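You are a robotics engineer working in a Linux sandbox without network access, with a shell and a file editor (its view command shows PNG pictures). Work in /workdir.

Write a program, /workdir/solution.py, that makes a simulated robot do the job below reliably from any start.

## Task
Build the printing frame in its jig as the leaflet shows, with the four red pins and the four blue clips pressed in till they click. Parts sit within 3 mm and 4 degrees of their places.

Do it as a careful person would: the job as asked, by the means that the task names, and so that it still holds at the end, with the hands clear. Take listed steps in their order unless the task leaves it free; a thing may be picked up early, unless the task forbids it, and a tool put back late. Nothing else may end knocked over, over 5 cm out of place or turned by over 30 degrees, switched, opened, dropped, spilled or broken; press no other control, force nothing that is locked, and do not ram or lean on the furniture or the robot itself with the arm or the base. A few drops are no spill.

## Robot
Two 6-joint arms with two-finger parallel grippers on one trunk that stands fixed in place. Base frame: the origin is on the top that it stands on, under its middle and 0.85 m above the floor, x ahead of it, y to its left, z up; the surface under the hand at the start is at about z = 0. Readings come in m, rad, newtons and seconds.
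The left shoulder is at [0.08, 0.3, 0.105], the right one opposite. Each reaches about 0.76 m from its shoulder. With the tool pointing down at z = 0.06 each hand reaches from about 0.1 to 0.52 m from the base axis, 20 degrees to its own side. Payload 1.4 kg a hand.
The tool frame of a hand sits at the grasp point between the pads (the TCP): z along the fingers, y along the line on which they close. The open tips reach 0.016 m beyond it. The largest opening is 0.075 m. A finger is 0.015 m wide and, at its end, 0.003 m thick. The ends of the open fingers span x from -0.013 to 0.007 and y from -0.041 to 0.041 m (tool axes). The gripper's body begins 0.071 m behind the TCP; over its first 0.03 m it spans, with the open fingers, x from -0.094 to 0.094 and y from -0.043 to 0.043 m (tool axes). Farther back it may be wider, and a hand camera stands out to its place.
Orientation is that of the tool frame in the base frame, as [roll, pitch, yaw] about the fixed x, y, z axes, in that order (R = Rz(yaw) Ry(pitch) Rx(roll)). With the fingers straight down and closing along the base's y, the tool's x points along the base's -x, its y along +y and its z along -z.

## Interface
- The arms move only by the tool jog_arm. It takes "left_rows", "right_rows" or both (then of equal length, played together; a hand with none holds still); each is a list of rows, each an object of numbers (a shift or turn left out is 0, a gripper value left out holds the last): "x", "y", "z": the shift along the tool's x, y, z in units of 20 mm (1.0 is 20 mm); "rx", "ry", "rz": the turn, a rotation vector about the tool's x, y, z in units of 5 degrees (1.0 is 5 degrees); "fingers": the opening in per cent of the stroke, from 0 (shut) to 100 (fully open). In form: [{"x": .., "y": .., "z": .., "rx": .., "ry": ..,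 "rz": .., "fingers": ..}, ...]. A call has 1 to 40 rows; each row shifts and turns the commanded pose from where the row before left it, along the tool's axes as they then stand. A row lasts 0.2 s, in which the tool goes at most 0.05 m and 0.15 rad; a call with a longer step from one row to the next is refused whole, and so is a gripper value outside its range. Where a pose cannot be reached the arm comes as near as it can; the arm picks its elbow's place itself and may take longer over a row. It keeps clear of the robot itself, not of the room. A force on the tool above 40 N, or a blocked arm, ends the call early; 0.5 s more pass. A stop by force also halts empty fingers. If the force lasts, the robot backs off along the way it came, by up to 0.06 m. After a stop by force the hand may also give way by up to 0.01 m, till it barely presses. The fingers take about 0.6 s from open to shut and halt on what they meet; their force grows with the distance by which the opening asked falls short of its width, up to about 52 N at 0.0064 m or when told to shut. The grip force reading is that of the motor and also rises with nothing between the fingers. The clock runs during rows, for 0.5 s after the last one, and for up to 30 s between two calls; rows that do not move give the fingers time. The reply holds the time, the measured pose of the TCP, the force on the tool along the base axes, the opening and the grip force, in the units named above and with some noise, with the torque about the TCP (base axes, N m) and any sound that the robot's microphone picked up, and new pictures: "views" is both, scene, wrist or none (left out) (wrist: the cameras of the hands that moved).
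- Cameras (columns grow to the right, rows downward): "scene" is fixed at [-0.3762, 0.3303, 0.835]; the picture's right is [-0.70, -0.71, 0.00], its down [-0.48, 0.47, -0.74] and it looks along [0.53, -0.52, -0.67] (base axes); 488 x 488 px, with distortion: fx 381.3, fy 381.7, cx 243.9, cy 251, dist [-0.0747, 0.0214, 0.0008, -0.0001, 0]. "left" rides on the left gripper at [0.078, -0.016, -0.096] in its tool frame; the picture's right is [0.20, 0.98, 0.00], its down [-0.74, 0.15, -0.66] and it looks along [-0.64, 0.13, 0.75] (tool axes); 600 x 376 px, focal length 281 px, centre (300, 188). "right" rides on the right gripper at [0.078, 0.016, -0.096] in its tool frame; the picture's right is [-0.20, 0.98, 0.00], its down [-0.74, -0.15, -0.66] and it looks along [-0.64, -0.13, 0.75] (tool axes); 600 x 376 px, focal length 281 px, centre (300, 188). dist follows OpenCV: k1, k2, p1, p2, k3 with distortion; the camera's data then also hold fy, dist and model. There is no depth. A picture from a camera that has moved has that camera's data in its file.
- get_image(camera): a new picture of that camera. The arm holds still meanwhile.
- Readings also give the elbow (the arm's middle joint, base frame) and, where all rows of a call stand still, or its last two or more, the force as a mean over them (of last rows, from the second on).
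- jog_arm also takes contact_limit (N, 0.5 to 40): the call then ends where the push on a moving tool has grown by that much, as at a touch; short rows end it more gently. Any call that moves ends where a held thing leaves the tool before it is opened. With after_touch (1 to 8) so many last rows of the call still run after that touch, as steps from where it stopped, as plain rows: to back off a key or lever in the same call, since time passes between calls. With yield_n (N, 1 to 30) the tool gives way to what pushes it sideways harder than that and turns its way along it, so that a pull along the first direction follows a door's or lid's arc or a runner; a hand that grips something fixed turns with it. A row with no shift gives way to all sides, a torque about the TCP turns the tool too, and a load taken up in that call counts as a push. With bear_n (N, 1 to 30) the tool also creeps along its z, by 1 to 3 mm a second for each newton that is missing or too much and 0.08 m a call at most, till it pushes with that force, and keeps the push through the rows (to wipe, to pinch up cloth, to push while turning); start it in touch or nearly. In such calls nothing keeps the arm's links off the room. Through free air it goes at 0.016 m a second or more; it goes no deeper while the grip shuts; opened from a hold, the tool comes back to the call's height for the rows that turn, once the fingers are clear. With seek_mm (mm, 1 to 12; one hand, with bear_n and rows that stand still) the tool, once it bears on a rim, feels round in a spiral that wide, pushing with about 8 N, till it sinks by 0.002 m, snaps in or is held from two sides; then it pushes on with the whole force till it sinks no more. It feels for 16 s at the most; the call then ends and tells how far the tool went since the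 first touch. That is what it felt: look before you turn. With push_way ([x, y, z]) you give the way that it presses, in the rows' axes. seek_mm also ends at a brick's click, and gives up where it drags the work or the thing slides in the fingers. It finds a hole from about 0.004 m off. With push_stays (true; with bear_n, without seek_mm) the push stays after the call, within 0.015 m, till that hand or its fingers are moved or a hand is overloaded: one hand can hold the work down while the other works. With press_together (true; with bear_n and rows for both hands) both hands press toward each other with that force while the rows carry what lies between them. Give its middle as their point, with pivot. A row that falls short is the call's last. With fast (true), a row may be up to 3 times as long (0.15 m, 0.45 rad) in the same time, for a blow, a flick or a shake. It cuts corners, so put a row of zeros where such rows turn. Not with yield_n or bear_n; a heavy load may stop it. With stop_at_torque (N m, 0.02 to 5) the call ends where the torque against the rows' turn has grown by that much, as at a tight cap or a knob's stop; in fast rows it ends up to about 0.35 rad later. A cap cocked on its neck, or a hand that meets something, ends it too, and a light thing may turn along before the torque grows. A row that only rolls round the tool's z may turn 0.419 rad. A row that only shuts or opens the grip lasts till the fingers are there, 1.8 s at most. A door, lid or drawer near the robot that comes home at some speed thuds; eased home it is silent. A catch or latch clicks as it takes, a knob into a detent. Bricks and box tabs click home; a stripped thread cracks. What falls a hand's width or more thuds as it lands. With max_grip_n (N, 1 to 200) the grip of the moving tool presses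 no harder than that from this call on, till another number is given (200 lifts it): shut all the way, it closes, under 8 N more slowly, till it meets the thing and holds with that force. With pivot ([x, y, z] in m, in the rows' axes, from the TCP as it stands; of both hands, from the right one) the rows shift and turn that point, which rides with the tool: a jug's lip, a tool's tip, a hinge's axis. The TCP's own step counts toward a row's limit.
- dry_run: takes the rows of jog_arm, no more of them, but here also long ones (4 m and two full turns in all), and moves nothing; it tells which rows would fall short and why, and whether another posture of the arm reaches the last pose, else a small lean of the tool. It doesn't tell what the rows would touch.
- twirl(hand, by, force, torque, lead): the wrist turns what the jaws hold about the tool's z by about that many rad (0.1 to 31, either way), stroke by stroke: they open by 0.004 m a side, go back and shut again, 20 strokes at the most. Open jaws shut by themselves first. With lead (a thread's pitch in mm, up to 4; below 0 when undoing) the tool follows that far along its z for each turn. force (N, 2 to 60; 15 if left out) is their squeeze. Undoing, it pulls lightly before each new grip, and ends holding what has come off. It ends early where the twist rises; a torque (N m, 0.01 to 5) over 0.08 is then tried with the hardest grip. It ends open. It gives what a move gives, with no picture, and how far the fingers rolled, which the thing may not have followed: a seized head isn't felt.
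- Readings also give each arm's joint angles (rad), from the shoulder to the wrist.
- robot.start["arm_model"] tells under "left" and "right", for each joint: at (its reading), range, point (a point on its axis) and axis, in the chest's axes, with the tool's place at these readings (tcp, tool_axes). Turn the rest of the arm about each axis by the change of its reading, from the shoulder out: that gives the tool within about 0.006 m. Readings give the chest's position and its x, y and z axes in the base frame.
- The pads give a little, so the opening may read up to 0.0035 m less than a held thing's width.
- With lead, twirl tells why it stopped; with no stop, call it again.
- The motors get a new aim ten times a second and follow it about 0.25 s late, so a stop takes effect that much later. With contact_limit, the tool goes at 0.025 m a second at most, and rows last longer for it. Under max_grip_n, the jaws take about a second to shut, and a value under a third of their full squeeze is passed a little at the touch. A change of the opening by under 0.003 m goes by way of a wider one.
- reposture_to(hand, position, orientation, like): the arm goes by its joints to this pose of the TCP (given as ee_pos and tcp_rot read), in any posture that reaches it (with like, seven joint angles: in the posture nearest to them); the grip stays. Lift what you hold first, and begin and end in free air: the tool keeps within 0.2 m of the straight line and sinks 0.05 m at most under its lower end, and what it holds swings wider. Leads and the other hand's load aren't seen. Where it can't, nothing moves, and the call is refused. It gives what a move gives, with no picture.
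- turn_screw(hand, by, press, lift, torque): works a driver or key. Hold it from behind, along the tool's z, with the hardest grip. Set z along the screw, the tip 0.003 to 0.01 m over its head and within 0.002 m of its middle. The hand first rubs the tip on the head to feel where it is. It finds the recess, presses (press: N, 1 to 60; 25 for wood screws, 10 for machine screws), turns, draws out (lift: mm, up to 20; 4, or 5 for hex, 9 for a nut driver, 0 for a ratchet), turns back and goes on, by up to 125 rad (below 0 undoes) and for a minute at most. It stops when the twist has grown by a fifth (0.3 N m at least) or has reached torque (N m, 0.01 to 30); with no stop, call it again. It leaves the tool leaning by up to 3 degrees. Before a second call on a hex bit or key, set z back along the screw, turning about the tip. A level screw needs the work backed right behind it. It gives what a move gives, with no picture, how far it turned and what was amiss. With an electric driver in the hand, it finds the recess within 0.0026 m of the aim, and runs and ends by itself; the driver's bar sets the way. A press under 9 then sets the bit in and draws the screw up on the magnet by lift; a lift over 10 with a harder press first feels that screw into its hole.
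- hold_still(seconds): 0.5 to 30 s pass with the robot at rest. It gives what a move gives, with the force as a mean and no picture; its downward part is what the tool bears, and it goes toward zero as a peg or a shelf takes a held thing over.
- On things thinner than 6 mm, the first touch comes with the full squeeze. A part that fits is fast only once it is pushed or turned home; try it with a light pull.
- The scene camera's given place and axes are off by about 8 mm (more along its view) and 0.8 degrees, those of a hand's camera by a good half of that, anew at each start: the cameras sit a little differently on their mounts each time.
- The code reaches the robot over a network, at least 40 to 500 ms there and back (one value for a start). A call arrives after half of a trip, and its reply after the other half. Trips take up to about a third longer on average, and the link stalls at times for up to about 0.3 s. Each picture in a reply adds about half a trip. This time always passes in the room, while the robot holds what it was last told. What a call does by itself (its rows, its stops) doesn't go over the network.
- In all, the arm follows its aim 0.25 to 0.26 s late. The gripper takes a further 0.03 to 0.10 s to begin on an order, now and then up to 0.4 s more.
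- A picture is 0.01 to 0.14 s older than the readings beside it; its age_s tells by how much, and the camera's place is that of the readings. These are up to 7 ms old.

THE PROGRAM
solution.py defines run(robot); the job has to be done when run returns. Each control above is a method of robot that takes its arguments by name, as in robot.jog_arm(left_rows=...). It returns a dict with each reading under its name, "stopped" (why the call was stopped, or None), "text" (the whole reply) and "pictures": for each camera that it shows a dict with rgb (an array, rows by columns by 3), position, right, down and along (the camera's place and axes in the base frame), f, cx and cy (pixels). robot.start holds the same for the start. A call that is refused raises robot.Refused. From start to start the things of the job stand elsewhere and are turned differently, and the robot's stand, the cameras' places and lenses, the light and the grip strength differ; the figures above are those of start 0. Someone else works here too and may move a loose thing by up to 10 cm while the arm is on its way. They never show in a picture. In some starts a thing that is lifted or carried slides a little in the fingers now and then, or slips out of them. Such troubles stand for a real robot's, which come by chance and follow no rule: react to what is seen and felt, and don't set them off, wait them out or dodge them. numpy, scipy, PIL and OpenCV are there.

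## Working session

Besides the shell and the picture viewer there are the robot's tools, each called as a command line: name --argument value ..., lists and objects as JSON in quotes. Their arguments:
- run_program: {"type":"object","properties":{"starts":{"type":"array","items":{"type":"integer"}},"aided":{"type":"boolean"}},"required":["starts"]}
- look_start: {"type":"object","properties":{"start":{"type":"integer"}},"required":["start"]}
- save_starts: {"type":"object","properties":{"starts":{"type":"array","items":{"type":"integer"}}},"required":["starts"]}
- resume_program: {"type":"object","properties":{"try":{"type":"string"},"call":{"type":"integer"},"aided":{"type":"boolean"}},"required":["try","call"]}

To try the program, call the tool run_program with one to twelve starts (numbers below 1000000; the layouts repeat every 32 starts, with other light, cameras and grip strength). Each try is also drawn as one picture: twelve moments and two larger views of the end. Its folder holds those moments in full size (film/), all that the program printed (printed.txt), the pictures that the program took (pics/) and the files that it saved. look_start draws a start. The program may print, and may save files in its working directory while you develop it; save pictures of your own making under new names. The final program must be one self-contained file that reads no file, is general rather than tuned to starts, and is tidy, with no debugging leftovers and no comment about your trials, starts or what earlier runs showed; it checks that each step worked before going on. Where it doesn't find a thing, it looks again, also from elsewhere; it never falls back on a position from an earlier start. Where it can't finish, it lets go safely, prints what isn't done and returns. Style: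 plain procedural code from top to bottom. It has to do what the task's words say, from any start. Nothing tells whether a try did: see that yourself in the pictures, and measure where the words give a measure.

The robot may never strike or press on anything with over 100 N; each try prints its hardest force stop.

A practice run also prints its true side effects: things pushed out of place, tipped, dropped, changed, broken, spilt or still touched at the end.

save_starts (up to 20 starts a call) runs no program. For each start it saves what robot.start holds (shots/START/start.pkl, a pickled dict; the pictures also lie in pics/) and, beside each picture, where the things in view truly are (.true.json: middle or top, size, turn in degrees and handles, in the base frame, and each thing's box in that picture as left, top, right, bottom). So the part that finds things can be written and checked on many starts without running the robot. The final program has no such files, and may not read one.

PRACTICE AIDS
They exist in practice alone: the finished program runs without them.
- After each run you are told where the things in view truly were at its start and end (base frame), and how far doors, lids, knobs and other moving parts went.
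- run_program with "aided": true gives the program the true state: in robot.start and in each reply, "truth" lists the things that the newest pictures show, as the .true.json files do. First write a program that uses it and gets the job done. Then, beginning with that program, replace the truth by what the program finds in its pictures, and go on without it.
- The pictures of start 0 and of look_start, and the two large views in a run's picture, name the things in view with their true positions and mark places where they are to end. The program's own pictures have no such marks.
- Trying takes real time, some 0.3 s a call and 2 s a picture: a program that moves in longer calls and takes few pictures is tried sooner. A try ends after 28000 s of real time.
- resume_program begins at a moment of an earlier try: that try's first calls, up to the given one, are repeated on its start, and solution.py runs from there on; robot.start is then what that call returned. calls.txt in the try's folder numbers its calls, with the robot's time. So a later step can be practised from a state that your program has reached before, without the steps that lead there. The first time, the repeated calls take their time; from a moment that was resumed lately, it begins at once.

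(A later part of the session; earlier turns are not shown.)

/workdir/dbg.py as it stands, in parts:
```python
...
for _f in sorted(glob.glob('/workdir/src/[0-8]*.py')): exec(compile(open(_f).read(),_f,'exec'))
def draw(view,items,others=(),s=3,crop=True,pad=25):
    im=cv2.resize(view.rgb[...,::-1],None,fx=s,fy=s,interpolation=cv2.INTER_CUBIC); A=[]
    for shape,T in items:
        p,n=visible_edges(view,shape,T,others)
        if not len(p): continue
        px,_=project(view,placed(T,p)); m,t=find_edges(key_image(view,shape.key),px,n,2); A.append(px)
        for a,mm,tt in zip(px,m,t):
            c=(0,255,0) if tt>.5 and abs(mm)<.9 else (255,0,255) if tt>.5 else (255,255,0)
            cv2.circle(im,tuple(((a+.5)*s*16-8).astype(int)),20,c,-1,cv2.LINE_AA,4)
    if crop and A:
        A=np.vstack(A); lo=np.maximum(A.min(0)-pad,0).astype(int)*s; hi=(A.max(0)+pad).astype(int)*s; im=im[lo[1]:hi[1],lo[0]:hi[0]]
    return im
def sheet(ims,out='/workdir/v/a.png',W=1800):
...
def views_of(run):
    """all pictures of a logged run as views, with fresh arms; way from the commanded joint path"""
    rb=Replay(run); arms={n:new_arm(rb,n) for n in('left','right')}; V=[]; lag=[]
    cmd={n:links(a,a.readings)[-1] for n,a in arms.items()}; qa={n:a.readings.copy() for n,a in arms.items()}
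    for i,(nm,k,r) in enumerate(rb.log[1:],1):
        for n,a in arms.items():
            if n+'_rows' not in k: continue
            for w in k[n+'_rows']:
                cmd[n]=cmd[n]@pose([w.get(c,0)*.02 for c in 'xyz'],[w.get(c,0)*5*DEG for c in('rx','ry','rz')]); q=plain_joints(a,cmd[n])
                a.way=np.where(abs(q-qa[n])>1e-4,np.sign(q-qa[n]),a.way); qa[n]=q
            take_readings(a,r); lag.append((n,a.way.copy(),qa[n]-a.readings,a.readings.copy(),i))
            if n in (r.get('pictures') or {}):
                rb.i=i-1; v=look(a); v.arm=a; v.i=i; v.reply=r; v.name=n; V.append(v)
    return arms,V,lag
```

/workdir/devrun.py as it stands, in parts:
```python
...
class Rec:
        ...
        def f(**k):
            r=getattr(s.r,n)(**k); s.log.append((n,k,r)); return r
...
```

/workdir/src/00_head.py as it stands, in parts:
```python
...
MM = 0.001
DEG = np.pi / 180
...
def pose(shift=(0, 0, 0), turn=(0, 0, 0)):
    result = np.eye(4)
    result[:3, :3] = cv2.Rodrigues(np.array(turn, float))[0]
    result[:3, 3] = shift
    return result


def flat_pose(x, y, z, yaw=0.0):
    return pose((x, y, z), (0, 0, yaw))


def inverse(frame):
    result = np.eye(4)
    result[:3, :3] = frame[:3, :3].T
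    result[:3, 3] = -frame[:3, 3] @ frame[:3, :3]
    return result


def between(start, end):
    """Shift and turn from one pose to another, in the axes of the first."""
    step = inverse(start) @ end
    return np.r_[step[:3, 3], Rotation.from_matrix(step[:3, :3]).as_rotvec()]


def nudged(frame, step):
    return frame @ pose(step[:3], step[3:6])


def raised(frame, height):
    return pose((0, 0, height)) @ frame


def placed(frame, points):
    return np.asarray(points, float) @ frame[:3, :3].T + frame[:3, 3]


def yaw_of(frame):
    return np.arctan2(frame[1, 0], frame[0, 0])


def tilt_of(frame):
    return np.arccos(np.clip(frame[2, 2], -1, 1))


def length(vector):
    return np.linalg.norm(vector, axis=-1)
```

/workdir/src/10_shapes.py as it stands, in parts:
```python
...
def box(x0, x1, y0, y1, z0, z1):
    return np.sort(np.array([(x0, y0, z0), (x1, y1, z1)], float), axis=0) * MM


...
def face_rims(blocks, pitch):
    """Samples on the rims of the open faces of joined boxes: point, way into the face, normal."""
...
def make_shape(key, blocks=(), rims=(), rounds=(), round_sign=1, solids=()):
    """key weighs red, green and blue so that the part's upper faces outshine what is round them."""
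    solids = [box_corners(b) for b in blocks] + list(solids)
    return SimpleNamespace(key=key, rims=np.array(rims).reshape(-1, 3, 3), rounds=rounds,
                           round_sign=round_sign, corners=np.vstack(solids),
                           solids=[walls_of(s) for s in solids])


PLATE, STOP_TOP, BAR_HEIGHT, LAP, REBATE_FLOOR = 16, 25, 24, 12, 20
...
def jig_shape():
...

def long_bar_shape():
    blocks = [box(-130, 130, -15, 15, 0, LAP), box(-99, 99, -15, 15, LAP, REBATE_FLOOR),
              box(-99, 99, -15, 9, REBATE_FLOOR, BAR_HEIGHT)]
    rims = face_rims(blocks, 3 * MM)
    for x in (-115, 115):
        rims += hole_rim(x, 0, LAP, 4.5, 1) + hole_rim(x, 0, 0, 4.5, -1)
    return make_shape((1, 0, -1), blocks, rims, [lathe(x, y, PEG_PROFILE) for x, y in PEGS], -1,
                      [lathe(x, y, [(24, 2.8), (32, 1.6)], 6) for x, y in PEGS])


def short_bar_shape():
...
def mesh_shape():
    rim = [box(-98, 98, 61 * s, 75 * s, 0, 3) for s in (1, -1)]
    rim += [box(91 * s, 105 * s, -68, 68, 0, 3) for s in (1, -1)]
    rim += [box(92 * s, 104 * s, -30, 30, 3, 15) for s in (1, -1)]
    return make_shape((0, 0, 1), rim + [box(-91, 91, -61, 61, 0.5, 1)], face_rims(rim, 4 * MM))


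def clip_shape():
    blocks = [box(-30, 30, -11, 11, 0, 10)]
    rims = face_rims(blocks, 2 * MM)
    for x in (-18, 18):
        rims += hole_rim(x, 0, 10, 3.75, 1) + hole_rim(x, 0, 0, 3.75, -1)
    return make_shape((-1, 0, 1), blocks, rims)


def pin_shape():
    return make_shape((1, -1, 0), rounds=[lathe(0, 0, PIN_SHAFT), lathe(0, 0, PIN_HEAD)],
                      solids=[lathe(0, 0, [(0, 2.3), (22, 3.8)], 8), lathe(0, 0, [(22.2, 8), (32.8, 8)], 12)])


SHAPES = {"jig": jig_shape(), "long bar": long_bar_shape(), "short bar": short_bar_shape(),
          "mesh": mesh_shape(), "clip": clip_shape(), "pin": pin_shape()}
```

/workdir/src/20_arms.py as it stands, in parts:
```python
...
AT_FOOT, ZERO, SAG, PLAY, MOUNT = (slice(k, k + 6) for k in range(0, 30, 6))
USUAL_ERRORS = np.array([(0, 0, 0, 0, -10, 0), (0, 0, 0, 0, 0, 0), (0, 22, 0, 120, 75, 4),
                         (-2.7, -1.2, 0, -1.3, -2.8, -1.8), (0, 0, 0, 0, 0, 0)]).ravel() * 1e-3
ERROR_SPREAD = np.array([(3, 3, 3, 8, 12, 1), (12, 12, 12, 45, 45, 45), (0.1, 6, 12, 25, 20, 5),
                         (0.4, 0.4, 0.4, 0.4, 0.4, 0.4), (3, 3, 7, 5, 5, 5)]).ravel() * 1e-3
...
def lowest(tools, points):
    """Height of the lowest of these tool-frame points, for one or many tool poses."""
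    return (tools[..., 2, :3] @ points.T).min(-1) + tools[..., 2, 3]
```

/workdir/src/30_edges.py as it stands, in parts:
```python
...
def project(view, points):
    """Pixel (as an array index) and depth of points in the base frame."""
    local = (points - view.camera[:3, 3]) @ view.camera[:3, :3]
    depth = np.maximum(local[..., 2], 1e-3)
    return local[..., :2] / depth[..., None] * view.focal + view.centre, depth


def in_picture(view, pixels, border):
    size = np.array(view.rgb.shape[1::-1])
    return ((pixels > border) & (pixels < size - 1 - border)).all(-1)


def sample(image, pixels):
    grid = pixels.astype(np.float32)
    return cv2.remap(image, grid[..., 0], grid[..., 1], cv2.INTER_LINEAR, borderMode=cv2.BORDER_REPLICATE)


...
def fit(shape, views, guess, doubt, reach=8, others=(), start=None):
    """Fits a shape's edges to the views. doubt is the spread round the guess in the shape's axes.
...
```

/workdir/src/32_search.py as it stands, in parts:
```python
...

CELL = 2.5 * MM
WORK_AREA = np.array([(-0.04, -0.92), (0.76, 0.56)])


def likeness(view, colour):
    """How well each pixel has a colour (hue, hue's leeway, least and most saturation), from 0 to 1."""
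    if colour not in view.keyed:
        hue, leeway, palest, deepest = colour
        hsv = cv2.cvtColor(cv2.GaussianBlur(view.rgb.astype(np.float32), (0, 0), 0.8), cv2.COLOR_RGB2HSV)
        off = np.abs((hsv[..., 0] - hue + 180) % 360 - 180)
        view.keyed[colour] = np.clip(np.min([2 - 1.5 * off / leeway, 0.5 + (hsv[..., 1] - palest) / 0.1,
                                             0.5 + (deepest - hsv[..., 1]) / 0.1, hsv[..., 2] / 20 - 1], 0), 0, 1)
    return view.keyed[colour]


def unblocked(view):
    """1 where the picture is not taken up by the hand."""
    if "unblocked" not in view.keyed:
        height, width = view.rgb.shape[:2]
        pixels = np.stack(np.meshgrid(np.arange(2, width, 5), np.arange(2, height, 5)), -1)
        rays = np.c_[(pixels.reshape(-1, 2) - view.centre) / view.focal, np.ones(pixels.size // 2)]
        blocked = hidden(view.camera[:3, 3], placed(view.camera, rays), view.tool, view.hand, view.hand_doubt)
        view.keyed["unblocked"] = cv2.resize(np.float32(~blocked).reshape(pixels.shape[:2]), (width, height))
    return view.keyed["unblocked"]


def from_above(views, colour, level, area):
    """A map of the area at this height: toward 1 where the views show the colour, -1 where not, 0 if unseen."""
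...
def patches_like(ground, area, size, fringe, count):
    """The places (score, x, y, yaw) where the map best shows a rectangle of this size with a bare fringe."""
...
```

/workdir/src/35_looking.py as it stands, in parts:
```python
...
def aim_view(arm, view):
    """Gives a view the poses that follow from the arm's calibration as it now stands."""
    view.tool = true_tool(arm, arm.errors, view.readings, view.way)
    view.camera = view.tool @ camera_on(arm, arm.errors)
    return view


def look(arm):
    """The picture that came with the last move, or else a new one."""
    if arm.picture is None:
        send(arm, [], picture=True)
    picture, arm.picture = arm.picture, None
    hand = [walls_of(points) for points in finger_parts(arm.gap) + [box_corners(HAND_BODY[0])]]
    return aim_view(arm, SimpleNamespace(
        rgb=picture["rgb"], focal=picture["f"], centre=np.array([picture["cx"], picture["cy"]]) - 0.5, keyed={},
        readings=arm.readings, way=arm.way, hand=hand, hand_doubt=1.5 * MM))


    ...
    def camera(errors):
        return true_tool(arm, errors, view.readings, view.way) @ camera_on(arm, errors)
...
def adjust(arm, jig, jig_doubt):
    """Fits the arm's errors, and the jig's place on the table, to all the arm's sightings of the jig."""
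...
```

View /workdir/v/a.png

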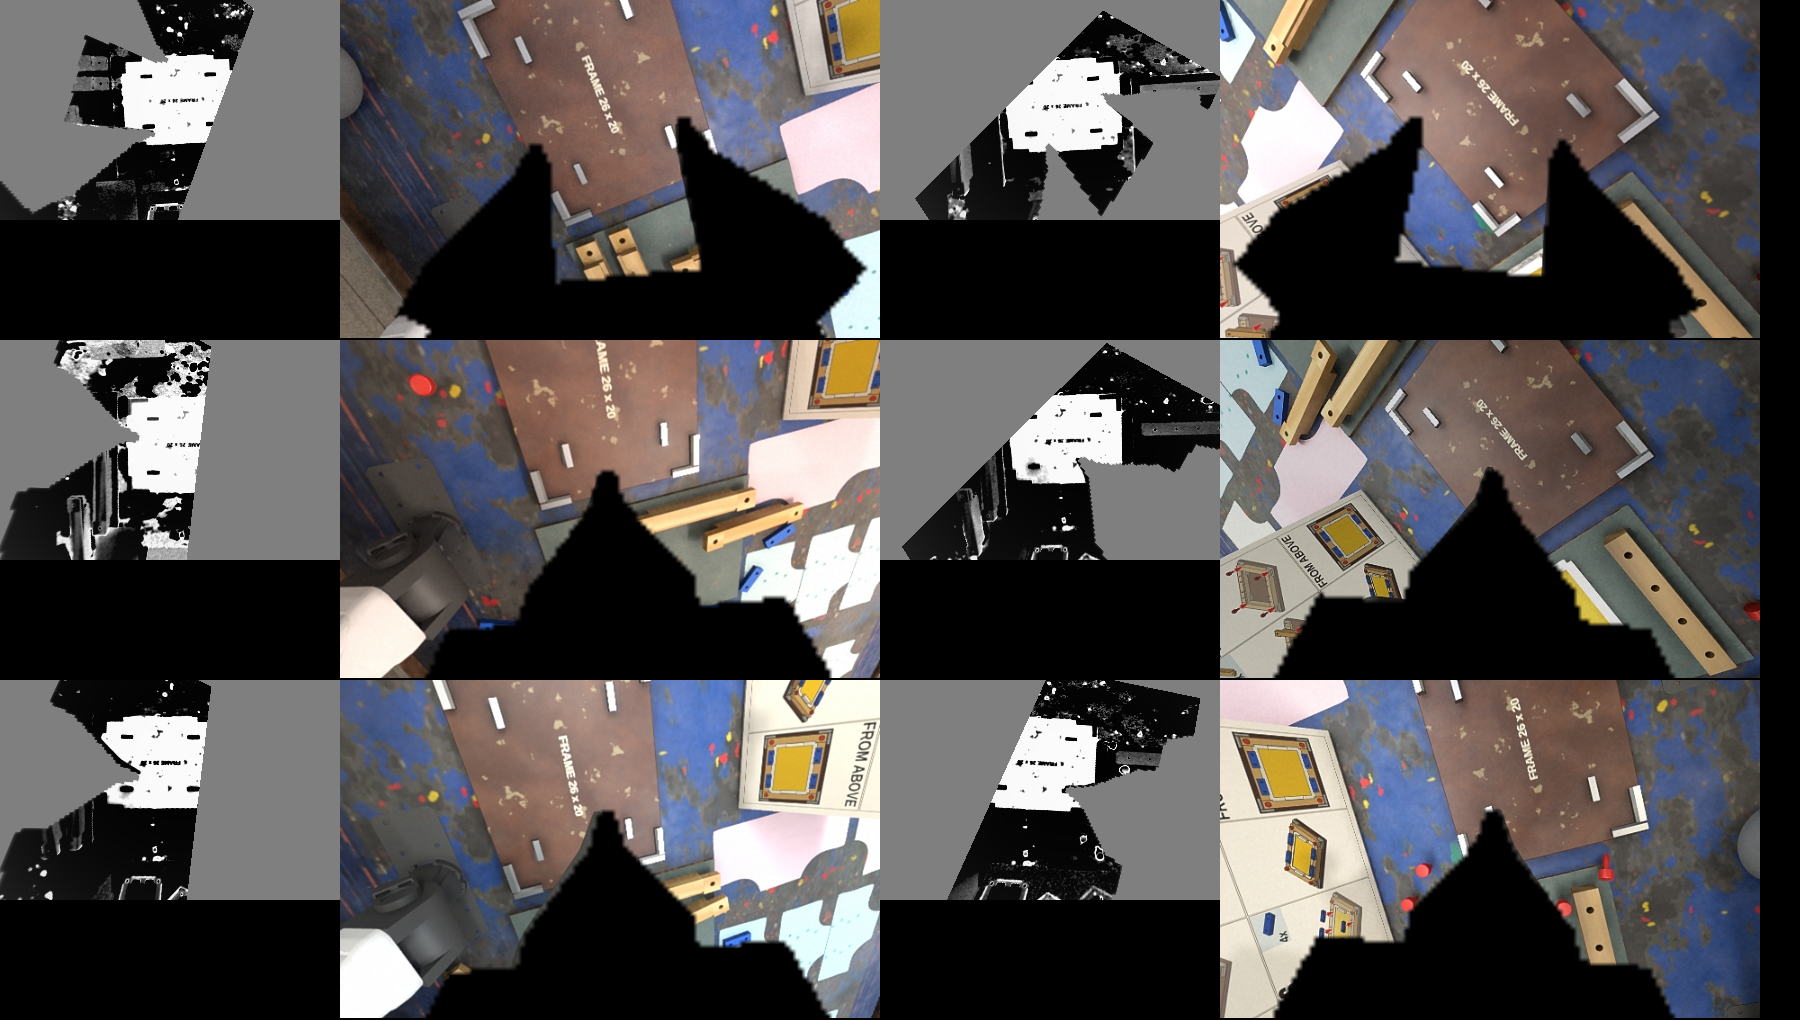

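```bash
cd /workdir; export OMP_NUM_THREADS=1; python3 - <<'E'
s=open('src/10_shapes.py').read()
s=s.replace('''def long_bar_shape():''','''def slab_shape(key, long, wide, high, pitch=8):
    blocks = [box(-long / 2, long / 2, -wide / 2, wide / 2, 0, high)]
    return make_shape(key, blocks, face_rims(blocks, pitch * MM))


def long_bar_shape():''')
s=s.replace('''SHAPES = {"jig": jig_shape(),''','''SHAPES = {"jig": jig_shape(), "plate": slab_shape((2, -1, -1), 290, 230, PLATE),
         ''')
open('src/10_shapes.py','w').write(s)
s=open('src/35_looking.py').read()
s=s.replace('''    return aim_view(arm, SimpleNamespace(
        rgb=picture["rgb"], focal=picture["f"], centre=np.array([picture["cx"], picture["cy"]]) - 0.5, keyed={},
        readings=arm.readings, way=arm.way, hand=hand, hand_doubt=1.5 * MM))
''','''    view = aim_view(arm, SimpleNamespace(
        rgb=picture["rgb"], focal=picture["f"], centre=np.array([picture["cx"], picture["cy"]]) - 0.5, keyed={},
        readings=arm.readings, way=arm.way, hand=hand, hand_doubt=1.5 * MM))
    grey = np.median(view.rgb[cv2.erode(1 - unblocked(view), np.ones((41, 41))) > 0.9] + 3.0, axis=0)
    view.rgb = np.float32(view.rgb * np.clip(grey.mean() / grey, 0.85, 1.15))
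    return view
''')
s+='''

def plate_guesses(views, count):
    area = np.array([(0.02, -0.65), (0.62, 0.35)])
    found = patches_like(from_above(views, BROWN, PLATE * MM, area), area, (0.29, 0.23), 12 * MM, count)
    return [flat_pose(x, y, 0, yaw) for score, x, y, yaw in found if score > 0.2]


def sight_jig(view, guess):
    """The jig's pose in a view of an arm that may still be far off, or None."""
    doubt, best = np.array([0.015, 0.015, 0.015, 0.06, 0.06, 0.08]), None
    starts = [guess] + [nudged(g, (0, 0, 0, 0, 0, np.pi * (g[:3, 0] @ guess[:3, 0] < 0))) for g in plate_guesses([view], 1)]
    for start, reach in itertools.product(starts, (0, 12, 30)):
        rough = fit(SHAPES["plate"], [view], start, doubt, reach).pose if reach else start
        seen = fit(SHAPES["jig"], [view], rough, doubt, 8)
        if best is None or seen.hits > best.hits:
            best = seen
        if best.quality > 0.8:
            break
    return best if best.quality > 0.6 and best.hits > 90 else None
'''
open('src/35_looking.py','w').write(s)
s=open('src/32_search.py').read()
s=s.replace("CELL = 2.5 * MM\n","CELL = 2.5 * MM\nBROWN = (10, 22, 0.13, 0.6)\n")
open('src/32_search.py','w').write(s)
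s=open('dbg.py').read()
s=s.replace("im=cv2.resize(view.rgb[...,::-1],None","im=cv2.resize(u8(view),None").replace("def draw(","def u8(v): return np.ascontiguousarray(np.clip(v.rgb[...,::-1],0,255).astype(np.uint8))\ndef draw(")
s=s.replace("rb.i=i-1; v=look(a);","v=look(a);")
open('dbg.py','w').write(s)
E
cat > t3.py <<'E'
from dbg import *
import time
def calib(run,show=True,N=8):
  arms,V,lag=views_of(run); jig=None
  for n in('right','left'):
    arm=arms[n]; vs=[v for v in V if v.name==n][:N]; t=time.time()
    if jig is None: jig=SimpleNamespace(pose=plate_guesses(vs[:3],1)[0],shape=SHAPES['jig']); jd=np.array([.05,.05,.2])
    else: jd=np.zeros(3); arm.errors[AT_FOOT][3:5]=arms['right'].errors[AT_FOOT][3:5]*[-1,1]
    o=[]
    for v in vs:
        s=sight_jig(aim_view(arm,v),jig.pose)
        if s is None: o.append('X'); continue
        o.append('%.2f/%d'%(s.quality,s.hits)); v.seen=s
        arm.sightings.append((v,inverse(v.camera)@s.pose,s.information)); adjust(arm,jig,jd)
    R=np.array([between(inverse(aim_view(arm,v).camera)@jig.pose,s) for v,s,c in arm.sightings])*1000
    if show:
        print(run[5:],n,*o,'%.1fs'%(time.time()-t)); print('   res',np.sqrt((R**2).mean(0)).round(2),'jig',jig.pose[:2,3],round(yaw_of(jig.pose)/DEG,2))
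        e=arm.errors*1000; sd=np.sqrt(np.diag(arm.doubt))*ERROR_SPREAD*1000; print('  ',*[e[s].round(1) for s in(AT_FOOT,ZERO,MOUNT)],'sd',sd[MOUNT][:3].round(1),sd[ZERO].round())
  for v in V: aim_view(v.arm,v)
  return arms,V,jig
if __name__=='__main__':
  for run in sys.argv[1:]: calib(run)
E
python3 t3.py runs/009_start0 runs/010_start3 runs/010_start19
```

```text
Traceback (most recent call last):
  File "/workdir/t3.py", line 22, in <module>
    for run in sys.argv[1:]: calib(run)
                             ~~~~~^^^^^
  File "/workdir/t3.py", line 14, in calib
    arm.sightings.append((v,inverse(v.camera)@s.pose,s.information)); adjust(arm,jig,jd)
                                                                      ~~~~~~^^^^^^^^^^^^
  File "/workdir/src/35_looking.py", line 99, in adjust
    jig.pose = nudged(jig.pose, np.eye(6)[:, [0, 1, 5]] @ step[30:] * jig_doubt)
                                ~~~~~~~~~~~~~~~~~~~~~~~~~~~~~~~~~~~~^~~~~~~~~~~
ValueError: operands could not be broadcast together with shapes (6,) (3,) 
```

```bash
cd /workdir; export OMP_NUM_THREADS=1; sed -i 's/@ step\[30:\] \* jig_doubt)/@ (step[30:] * jig_doubt))/' src/35_looking.py; python3 t3.py runs/009_start0 runs/010_start3 runs/010_start19
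```

```text
009_start0 right 1.00/129 0.98/138 0.93/146 1.00/134 0.98/121 0.98/131 0.98/159 X 2.3s
   res [0.48 0.39 0.42 3.55 2.39 1.82] jig [ 0.3232 -0.1461] 90.15
   [  0.    0.    3.1   1.2 -14.7  -0. ] [ -0.    7.    1.1 -57.1  11.7  41.1] [ 1.5  1.1 -2.2  4.9  0.   0. ] sd [0.7 0.7 0.8] [12.  5.  6.  5.  1.  6.]
009_start0 left 0.99/161 0.98/106 1.00/117 0.99/151 X 0.97/161 0.99/159 0.87/143 2.1s
   res [0.22 0.16 0.21 1.92 0.9  1.26] jig [ 0.3232 -0.1461] 90.15
   [  7.7   1.7  -0.1   5.9 -13.8   0.1] [ 15.1   4.1  -5.5   0.9 -21.1  78.7] [ 1.2 -1.5  2.8  7.5  1.3  1.9] sd [0.8 0.7 0.9] [4. 7. 6. 3. 2. 6.]
010_start3 right 0.98/102 0.95/133 0.98/116 0.96/158 0.98/102 0.96/110 X 0.92/100 2.3s
   res [0.3  0.2  0.55 2.45 3.9  1.05] jig [ 0.3077 -0.1554] 89.57
   [  0.   -0.   -0.8  -2.5 -11.8   0. ] [  0.1  -2.5   3.8  15.2 -45.6   8.1] [ 3.7 -0.8  8.2 -2.7  1.  -0.5] sd [0.7 0.7 0.7] [12.  5.  6.  5.  1.  6.]
010_start3 left 1.00/112 1.00/115 0.98/116 1.00/117 0.99/147 0.84/108 1.00/109 X 2.1s
   res [0.24 0.25 0.32 2.91 2.33 0.7 ] jig [ 0.3077 -0.1554] 89.57
   [ -9.6  -3.2   2.2   0.1 -12.8  -0.1] [-13.7   0.5   0.7 -54.8   7.4  30.9] [ 1.6  3.8 -0.6 -4.1 -2.5 -2.5] sd [0.7 0.6 0.8] [3. 7. 6. 4. 2. 6.]
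010_start19 right 1.00/135 0.96/97 0.98/92 X X 0.99/106 X 1.00/119 2.1s
   res [0.27 0.17 0.15 1.12 1.03 0.89] jig [ 0.2596 -0.198 ] 90.47
   [-0.  -0.   0.6  0.1 -9.3 -0. ] [-0.   1.   2.6  1.7 19.4 -4.7] [ 5.4  1.7  8.1 -0.4  1.4 -1.2] sd [0.7 0.7 0.9] [12.  5.  5.  4.  1.  7.]
010_start19 left X X 0.99/154 0.98/91 0.99/124 0.99/154 0.96/130 0.86/96 2.0s
   res [0.41 0.85 0.54 4.24 3.58 2.37] jig [ 0.2596 -0.198 ] 90.47
   [ -2.    3.7  -2.5   0.6 -17.9   0.1] [ 18.3   5.    3.8  14.2 -17.5 -67.4] [-3.5  2.6  3.1 -4.1 -0.3  0.1] sd [0.7 0.6 0.8] [4. 7. 5. 3. 2. 6.]
```

```bash
cd /workdir; export OMP_NUM_THREADS=1; sed -i 's/(0, 0, 0, 0, -10, 0), (0, 0, 0, 0, 0, 0), (0, 22/(0, 0, 0, 0, -13, 0), (0, 0, 0, 0, 0, 0), (0, 22/; s/(3, 3, 3, 8, 12, 1), (12, 12, 12/(3, 3, 3, 5, 6, 1), (12, 10, 10/' src/20_arms.py
cat > t4.py <<'E'
from t3 import *
ims=[]
C={'wood':((36,11,.3,.8),.024),'blue':((222,12,.55,1.1),.014),'red':((0,12,.55,1.1),.03),'yel':((50,9,.5,1.1),.009),'green':((125,55,.05,.3),.008)}
for run in sys.argv[1:]:
    arms,V,jig=calib(run,False)
    for k,(c,l) in C.items():
        g=from_above(V,c,l,WORK_AREA); ims.append(cv2.cvtColor(np.uint8(127+127*g[::-1,::-1]),cv2.COLOR_GRAY2BGR))
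    xs, ys = (np.arange(low, high, CELL) for low, high in WORK_AREA.T); points = np.stack(np.meshgrid(xs, ys, [.01], indexing="ij"), -1)[:, :, 0]
    T=0;W=1e-3
    for v in V:
        px,d=project(v,points); w=sample(unblocked(v),px)*in_picture(v,px,1)*(d>.03)*((v.camera[2,3])/length(points-v.camera[:3,3]))**12; T=T+w[...,None]*sample(v.rgb,px); W=W+w
    ims.append(np.uint8(np.clip(T/W[...,None],0,255))[::-1,::-1,::-1].copy())
sheet(ims)
E
python3 t4.py runs/010_start3 runs/010_start19
```

```text
(no output)
```

View /workdir/v/a.png

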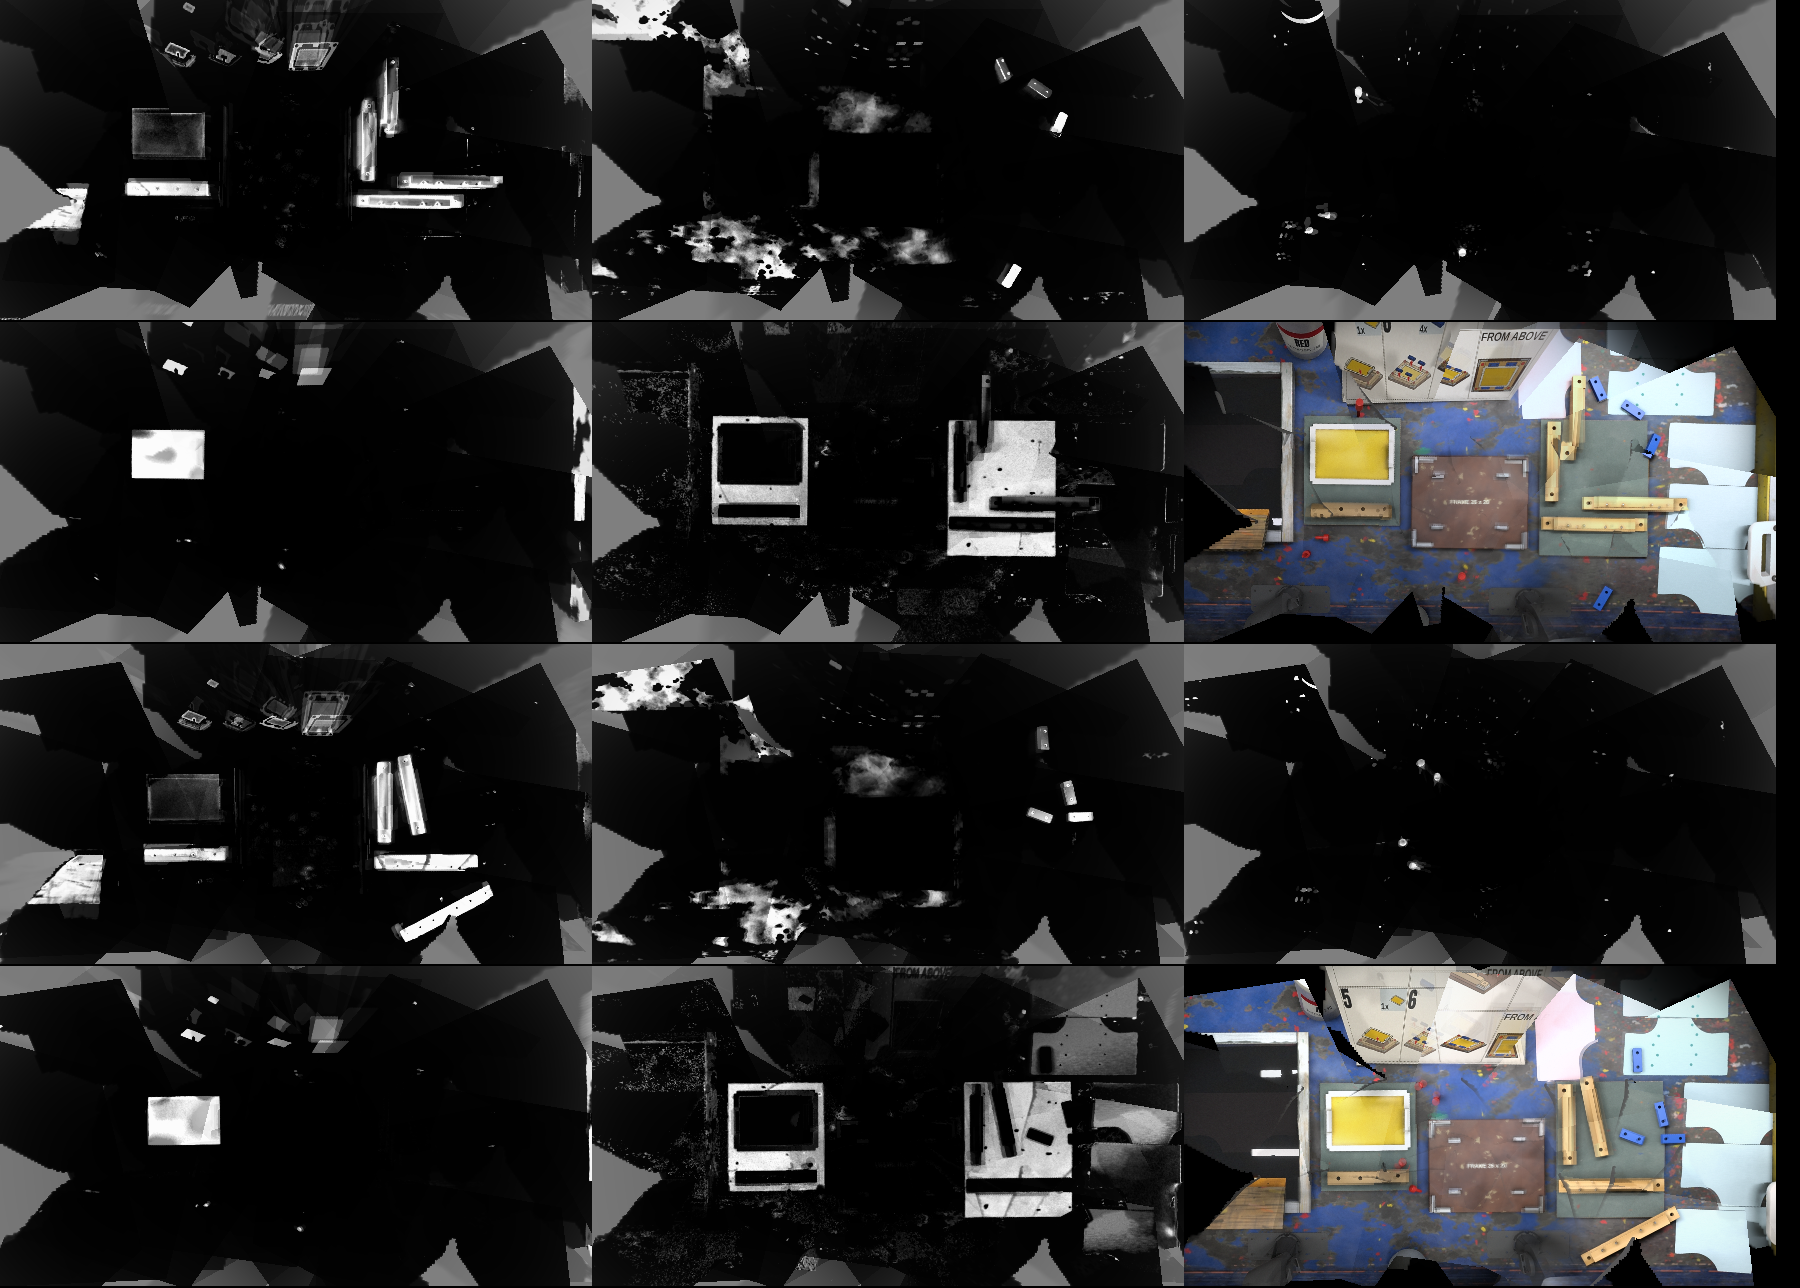

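```bash
cd /workdir; export OMP_NUM_THREADS=1; python3 - <<'E'
s=open('src/32_search.py').read()
a=s.index('def likeness'); b=s.index('def unblocked')
s=s[:a]+'''def likeness(view, colour):
    """How well each pixel has a colour, from 0 to 1."""
    if colour not in view.keyed:
        hue, leeway, palest, deepest, strength = colour
        hsv = cv2.cvtColor(cv2.GaussianBlur(view.rgb.astype(np.float32), (0, 0), 0.8), cv2.COLOR_RGB2HSV)
        off, saturation = np.abs((hsv[..., 0] - hue + 180) % 360 - 180), hsv[..., 1]
        view.keyed[colour] = np.clip(np.min([2 - 1.5 * off / leeway, 0.5 + (saturation - palest) / 0.1,
                                             0.5 + (deepest - saturation) / 0.1,
                                             saturation * hsv[..., 2] / strength], 0), 0, 1)
    return view.keyed[colour]


'''+s[b:]
s=s.replace("BROWN = (10, 22, 0.13, 0.6)\n","")
s+='''

def best_views(views, part, count):
    """The views that show most of a part, and largest."""
    points = placed(part.pose, 0.8 * part.shape.corners + 0.2 * part.shape.corners.mean(0))
    worth = []
    for view in views:
        pixels, depth = project(view, points)
        shown = sample(unblocked(view), pixels[None])[0] * in_picture(view, pixels, 3) * (depth > 0.03)
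        steepness = view.camera[2, 3] / length(points - view.camera[:3, 3])
        worth.append((shown * steepness / length(points - view.camera[:3, 3])).mean())
    return [views[k] for k in np.argsort(worth)[::-1][:count] if worth[k] > max(0.3, 0.35 * max(worth))]


def new_part(kind, frame):
    return SimpleNamespace(kind=kind, shape=SHAPES[kind], pose=frame, quality=0.0, fitted=False)


def middle(part):
    return placed(part.pose, part.shape.middle)


def ways_to_lie(kind, x, y, yaw):
    """Poses in which a part may lie round this point of the map, the likely ones first."""
    turns = {"long bar": [(0, 0), (0, np.pi)], "short bar": [(0, 0), (0, np.pi)],
             "clip": [(0, 0), (25 * DEG, 0), (-25 * DEG, 0)],
             "pin": [(0, 0), (np.pi, 0)] + [(80 * DEG, k * np.pi / 4) for k in range(8)]}.get(kind, [(0, 0)])
    shape, poses = SHAPES[kind], []
    for roll, spin in turns:
        frame = flat_pose(0, 0, 0, yaw + spin) @ pose(turn=(roll, 0, 0))
        frame[:2, 3] = np.array([x, y]) - placed(frame, shape.middle)[:2]
        poses.append(raised(frame, KINDS[kind].ground - lowest(frame, shape.corners)))
    return poses


def overlap(one, other):
    """Whether two parts would take up the same room."""
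    points = placed(inverse(other.pose) @ one.pose, 0.7 * one.shape.corners + 0.3 * one.shape.middle)
    points = np.vstack([points, (points + points[::-1]) / 2, (points + points.mean(0)) / 2])
    return any((points @ walls[:, :3].T + walls[:, 3]).max(1).min() < -2 * MM for walls in other.shape.solids)


def find_parts(views, kind, others, area=WORK_AREA):
    """The parts of a kind that the views show in this area besides the others, the surest first."""
    facts, found = KINDS[kind], []
    spots = []
    for level in facts.levels:
        ground = from_above(views, facts.colour, level, area)
        spots += patches_like(ground, area, facts.patch, 6 * MM, facts.count + 3)
    tried = []
    for score, x, y, yaw in sorted(spots, reverse=True):
        if score < 0.15 or any(length(spot - (x, y)) < 12 * MM for spot in tried):
            continue
        tried.append(np.array([x, y]))
        guesses = ways_to_lie(kind, x, y, yaw)
        near = best_views(views, new_part(kind, guesses[0]), 4)
        fits = [fit(SHAPES[kind], near, guess, facts.doubt, 9, others) for guess in guesses]
        best = max(fits, key=lambda f: f.quality)
        part = new_part(kind, best.pose)
        part.quality, part.score, part.fits = best.quality, score, [round(f.quality, 2) for f in fits]
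        found.append(part)
    kept = []
    for part in sorted(found, key=lambda p: -p.quality):
        if not any(overlap(part, other) for other in [*kept, *others]):
            kept.append(part)
    return kept
'''
open('src/32_search.py','w').write(s)
s=open('src/10_shapes.py').read()
s=s.replace('''round_sign=round_sign, corners=np.vstack(solids),''','''round_sign=round_sign, corners=corners, middle=(corners.min(0) + corners.max(0)) / 2,''')
s=s.replace('''    return SimpleNamespace(key=key,''','''    corners = np.vstack(solids)
    return SimpleNamespace(key=key,''')
s=s[:s.index('SHAPES = ')]+'''SHAPES = {"jig": jig_shape(), "plate": slab_shape((2, -1, -1), 290, 230, PLATE),
          "long bar": long_bar_shape(), "short bar": short_bar_shape(),
          "mesh": mesh_shape(), "clip": clip_shape(), "pin": pin_shape(),
          "bar board": slab_shape((-1, 2, -1), 340, 270, 8), "mesh board": slab_shape((-1, 2, -1), 270, 240, 8),
          "pin rack": slab_shape((1, 0, -1), 200, 30, 24, 4)}

# Colours as hue, the hue's leeway, least and most saturation, and the chroma that counts in full.
BROWN, WOOD, GREEN = (10, 22, 0.13, 0.6, 8), (36, 11, 0.3, 0.8, 30), (125, 55, 0.05, 0.3, 4)
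BLUE, RED, YELLOW = (223, 13, 0.35, 1.1, 140), (0, 13, 0.45, 1.1, 130), (50, 9, 0.5, 1.1, 60)


def kind_facts(count, colour, patch, levels, ground, leaning):
    """How many there are, how they show from above and at what heights, and how far off a first guess may be."""
    return SimpleNamespace(count=count, colour=colour, patch=np.array(patch) * MM, levels=np.array(levels) * MM,
                           ground=ground * MM, doubt=np.r_[6 * MM, 6 * MM, 5 * MM, leaning, 0.1])


KINDS = {"long bar": kind_facts(2, WOOD, (260, 30), [24], 5, (0.15, 0.03)),
         "short bar": kind_facts(2, WOOD, (200, 30), [26], 5, (0.15, 0.03)),
         "pin": kind_facts(4, RED, (18, 18), [33, 12], 3, (0.2, 0.2)),
         "mesh": kind_facts(1, YELLOW, (182, 122), [9], 8, (0.03, 0.03)),
         "clip": kind_facts(4, BLUE, (60, 22), [13], 3, (0.2, 0.12)),
         "bar board": kind_facts(1, GREEN, (340, 270), [8], 0, (0.002, 0.002)),
         "mesh board": kind_facts(1, GREEN, (270, 240), [8], 0, (0.002, 0.002)),
         "pin rack": kind_facts(1, WOOD, (200, 30), [28], 8, (0.002, 0.002))}
'''
open('src/10_shapes.py','w').write(s)
E
cat > t4.py <<'E'
from t3 import *
for run in sys.argv[1:]:
    arms,V,jig=calib(run,False); print(run,jig.pose[:2,3])
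    for k in KINDS:
        t=time.time(); P=find_parts(V,k,[]); print(k,'%.1fs'%(time.time()-t))
        for p in P[:KINDS[k].count+2]: print('   ',(middle(p)*1000).round(1),round(yaw_of(p.pose)/DEG),round(tilt_of(p.pose)/DEG),'s%.2f q%.2f'%(p.score,p.quality),*p.fits)
E
python3 t4.py runs/010_start3 runs/010_start19
```

```text
runs/010_start3 [ 0.3077 -0.1554]
long bar 1.5s
    [ 304.2 -569.    22.8] 89 1 s0.54 q0.53 0.53 0.44
    [ 254.5 -465.5   23.1] 90 1 s0.68 q0.46 0.46 0.4
    [286.4 183.8  24.1] 90 1 s0.49 q0.27 0.27 0.22
short bar 0.9s
    [ 253.2 -495.1   10.7] -91 5 s0.60 q0.48 0.48 0.48
    [285.4 139.6  18.5] 89 1 s0.71 q0.36 0.36 0.31
pin 1.8s
    [178.6 251.8  20. ] 0 177 s0.57 q0.96 0.34 0.96 0.64 0.17 0.15 0.14 0.17 0.25 0.24 0.41
    [ 127.2 -136.8   17.7] 1 1 s0.76 q0.88 0.88 0.45 0.13 0.22 0.13 0.07 0.05 0.22 0.18 0.17
    [528.6 122.1  18. ] 0 2 s0.68 q0.76 0.76 0.4 0.25 0.19 0.3 0.38 0.18 0.26 0.07 0.17
    [219.5 214.2   9.2] -1 78 s0.57 q0.62 0.27 0.59 0.62 0.11 0.23 0.2 0.35 0.31 0.19 0.22
    [ 564.3 -776.9   11. ] -179 66 s0.37 q0.41 0.15 0.26 0.28 0.26 0.29 0.18 0.41 0.25 0.41 0.14
    [ 604.6 -772.3   11.7] 136 74 s0.39 q0.40 0.17 0.13 0.18 0.13 0.31 0.4 0.21 0.37 0.31 0.25
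mesh 0.9s
    [428.1 138.1  14.6] 90 1 s0.89 q0.67 0.67
    [425.3  61.3  15.5] 88 1 s0.35 q0.17 0.17
    [262.8 500.   15.4] 118 0 s0.20 q0.05 0.05
clip 0.8s
    [ 448.5 -611.7    8.9] 154 16 s0.80 q1.00 1.0 0.61 1.0
    [  68.  -489.7    7.9] 149 3 s0.82 q0.96 0.96 0.95 0.87
    [ 538.  -561.9   11.6] 56 4 s0.71 q0.85 0.85 0.85 0.84
    [ 594.4 -480.4    0.7] 25 1 s0.71 q0.79 0.79 0.79 0.79
bar board 0.9s
    [ 343.5 -467.1    2.9] -1 0 s0.56 q0.48 0.48
    [353.8 124.6   2.4] 0 0 s0.20 q0.23 0.23
mesh board 0.6s
    [388.  138.7   2.9] 0 0 s0.26 q0.39 0.39
    [ 393.6 -467.5    2.1] 89 0 s0.57 q0.30 0.3
pin rack 0.8s
    [ 254.3 -494.1   16.2] 90 0 s0.60 q0.58 0.58
    [285.6 139.8  15. ] 89 0 s0.69 q0.51 0.51
runs/010_start19 [ 0.2596 -0.198 ]
long bar 1.3s
    [  83.1 -556.5   19.5] -62 3 s0.79 q0.67 0.63 0.67
    [ 211.8 -507.9   22.8] 91 1 s0.60 q0.62 0.62 0.36
    [  53.4 -500.9   22.4] 118 4 s0.56 q0.35 0.35 0.31
    [232.1  68.3  22.9] -89 1 s0.56 q0.30 0.28 0.3
short bar 0.8s
    [ 381.7 -470.    17. ] -169 1 s0.66 q0.66 0.53 0.66
    [  73.5 -540.6   21.6] 118 7 s0.76 q0.61 0.61 0.6
    [231.4  96.7  18.7] -89 1 s0.69 q0.51 0.47 0.51
pin 2.0s
    [262.5  11.5  22.4] 0 3 s0.75 q0.95 0.95 0.3 0.11 0.26 0.07 0.09 0.26 0.24 0.07 0.07
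    [461.8 -34.2  15.9] 0 4 s0.68 q0.74 0.74 0.36 0.16 0.18 0.3 0.36 0.16 0.23 0.1 0.13
    [426.9 -74.7  16.6] 0 2 s0.69 q0.71 0.71 0.31 0.04 0.27 0.29 0.11 0.13 0.22 0.2 0.11
    [199.1 -21.7  13. ] 163 62 s0.65 q0.70 0.44 0.53 0.14 0.1 0.06 0.43 0.7 0.06 0.07 0.14
    [ 528.2 -812.6   10.9] -175 76 s0.37 q0.37 0.17 0.31 0.21 0.32 0.25 0.22 0.37 0.28 0.26 0.27
    [ 559.5 -810.9   10.8] -88 79 s0.34 q0.33 0.12 0.18 0.22 0.12 0.33 0.22 0.13 0.32 0.33 0.15
mesh 0.9s
    [371.9  98.1  14.4] 91 0 s0.82 q0.66 0.66
    [373.3  26.7  15. ] 91 1 s0.34 q0.27 0.27
    [216.7 495.5  16.2] 68 0 s0.18 q0.01 0.01
clip 0.9s
    [ 524.4 -574.6    5.2] 2 4 s0.77 q0.85 0.85 0.85 0.85
    [ 387.1 -636.     9.9] 13 3 s0.84 q0.83 0.83 0.83 0.83
    [ 331.  -561.2   10.3] 70 2 s0.83 q0.75 0.67 0.71 0.75
    [ 326.9 -664.1    6.6] 91 9 s0.88 q0.73 0.73 0.73 0.7
bar board 0.9s
    [ 299.6 -507.1    1.3] 0 0 s0.50 q0.45 0.45
    [296.9  83.7   2.4] 1 0 s0.21 q0.23 0.23
mesh board 0.6s
    [331.5  97.4   2.8] 0 0 s0.28 q0.42 0.42
    [ 349.3 -507.     1.1] 90 0 s0.50 q0.40 0.4
    [ 330.8 -795.8    3.4] -1 0 s0.19 q0.15 0.15
pin rack 0.8s
    [  94.6 -577.8   24.2] 118 0 s0.78 q0.87 0.87
    [231.4  96.7  18. ] 91 0 s0.69 q0.85 0.85
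    [ 381.6 -470.    16.5] 11 0 s0.64 q0.68 0.68
```

```bash
cd /workdir; export OMP_NUM_THREADS=1; cat > t5.py <<'E'
from t3 import *
arms,V,jig=calib('runs/010_start3',False); ims=[]
for k,T in(('long bar',flat_pose(.2545,-.4655,.007,90*DEG)),('short bar',flat_pose(.408,-.361,.007,0)),('short bar',flat_pose(.408,-.361,.007,np.pi))):
    p=new_part(k,T); near=best_views(V,p,4); f=fit(p.shape,near,T,KINDS[k].doubt,9); print(k,f.quality,f.pose[:3,3],f.glare,[v.i for v in near])
    for v in near[:2]:
        g=fit(p.shape,[v],f.pose,[.002]*3+[.01]*3,4); print('   ',g.quality,between(f.pose,g.pose)*1000)
        ims.append(draw(v,[(p.shape,g.pose)],s=3,pad=10))
sheet(ims)
E
python3 t5.py
```

```text
long bar 0.45876756 [ 0.2549 -0.4655  0.0071] 0.6333397944993706 [14, 13, 16, 25]
    0.5939941 [-0.3064 -0.4767  0.3086 10.3555  9.2911  3.0487]
    0.6897448 [ 0.4088  0.1163  0.3109  4.0801 -3.2429  0.1491]
short bar 0.4006927 [ 0.4099 -0.3596  0.0049] 0.03742778937812646 [12, 13, 2, 25]
    0.6318453 [-0.8061 -0.0228  2.6335 -2.125   4.7442  0.7321]
    0.62666667 [-0.7008  0.6139  1.399  -1.0492  1.94   -3.2985]
short bar 0.5012633 [ 0.409  -0.3601  0.0083] 0.5231444672670489 [12, 2, 25, 13]
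    0.66112673 [-0.1242  0.1779  0.1304  2.7943  0.2058  7.0868]
    0.36800534 [ 0.3765  1.2967  0.0674 -1.1466 -2.2632 -0.4196]
```

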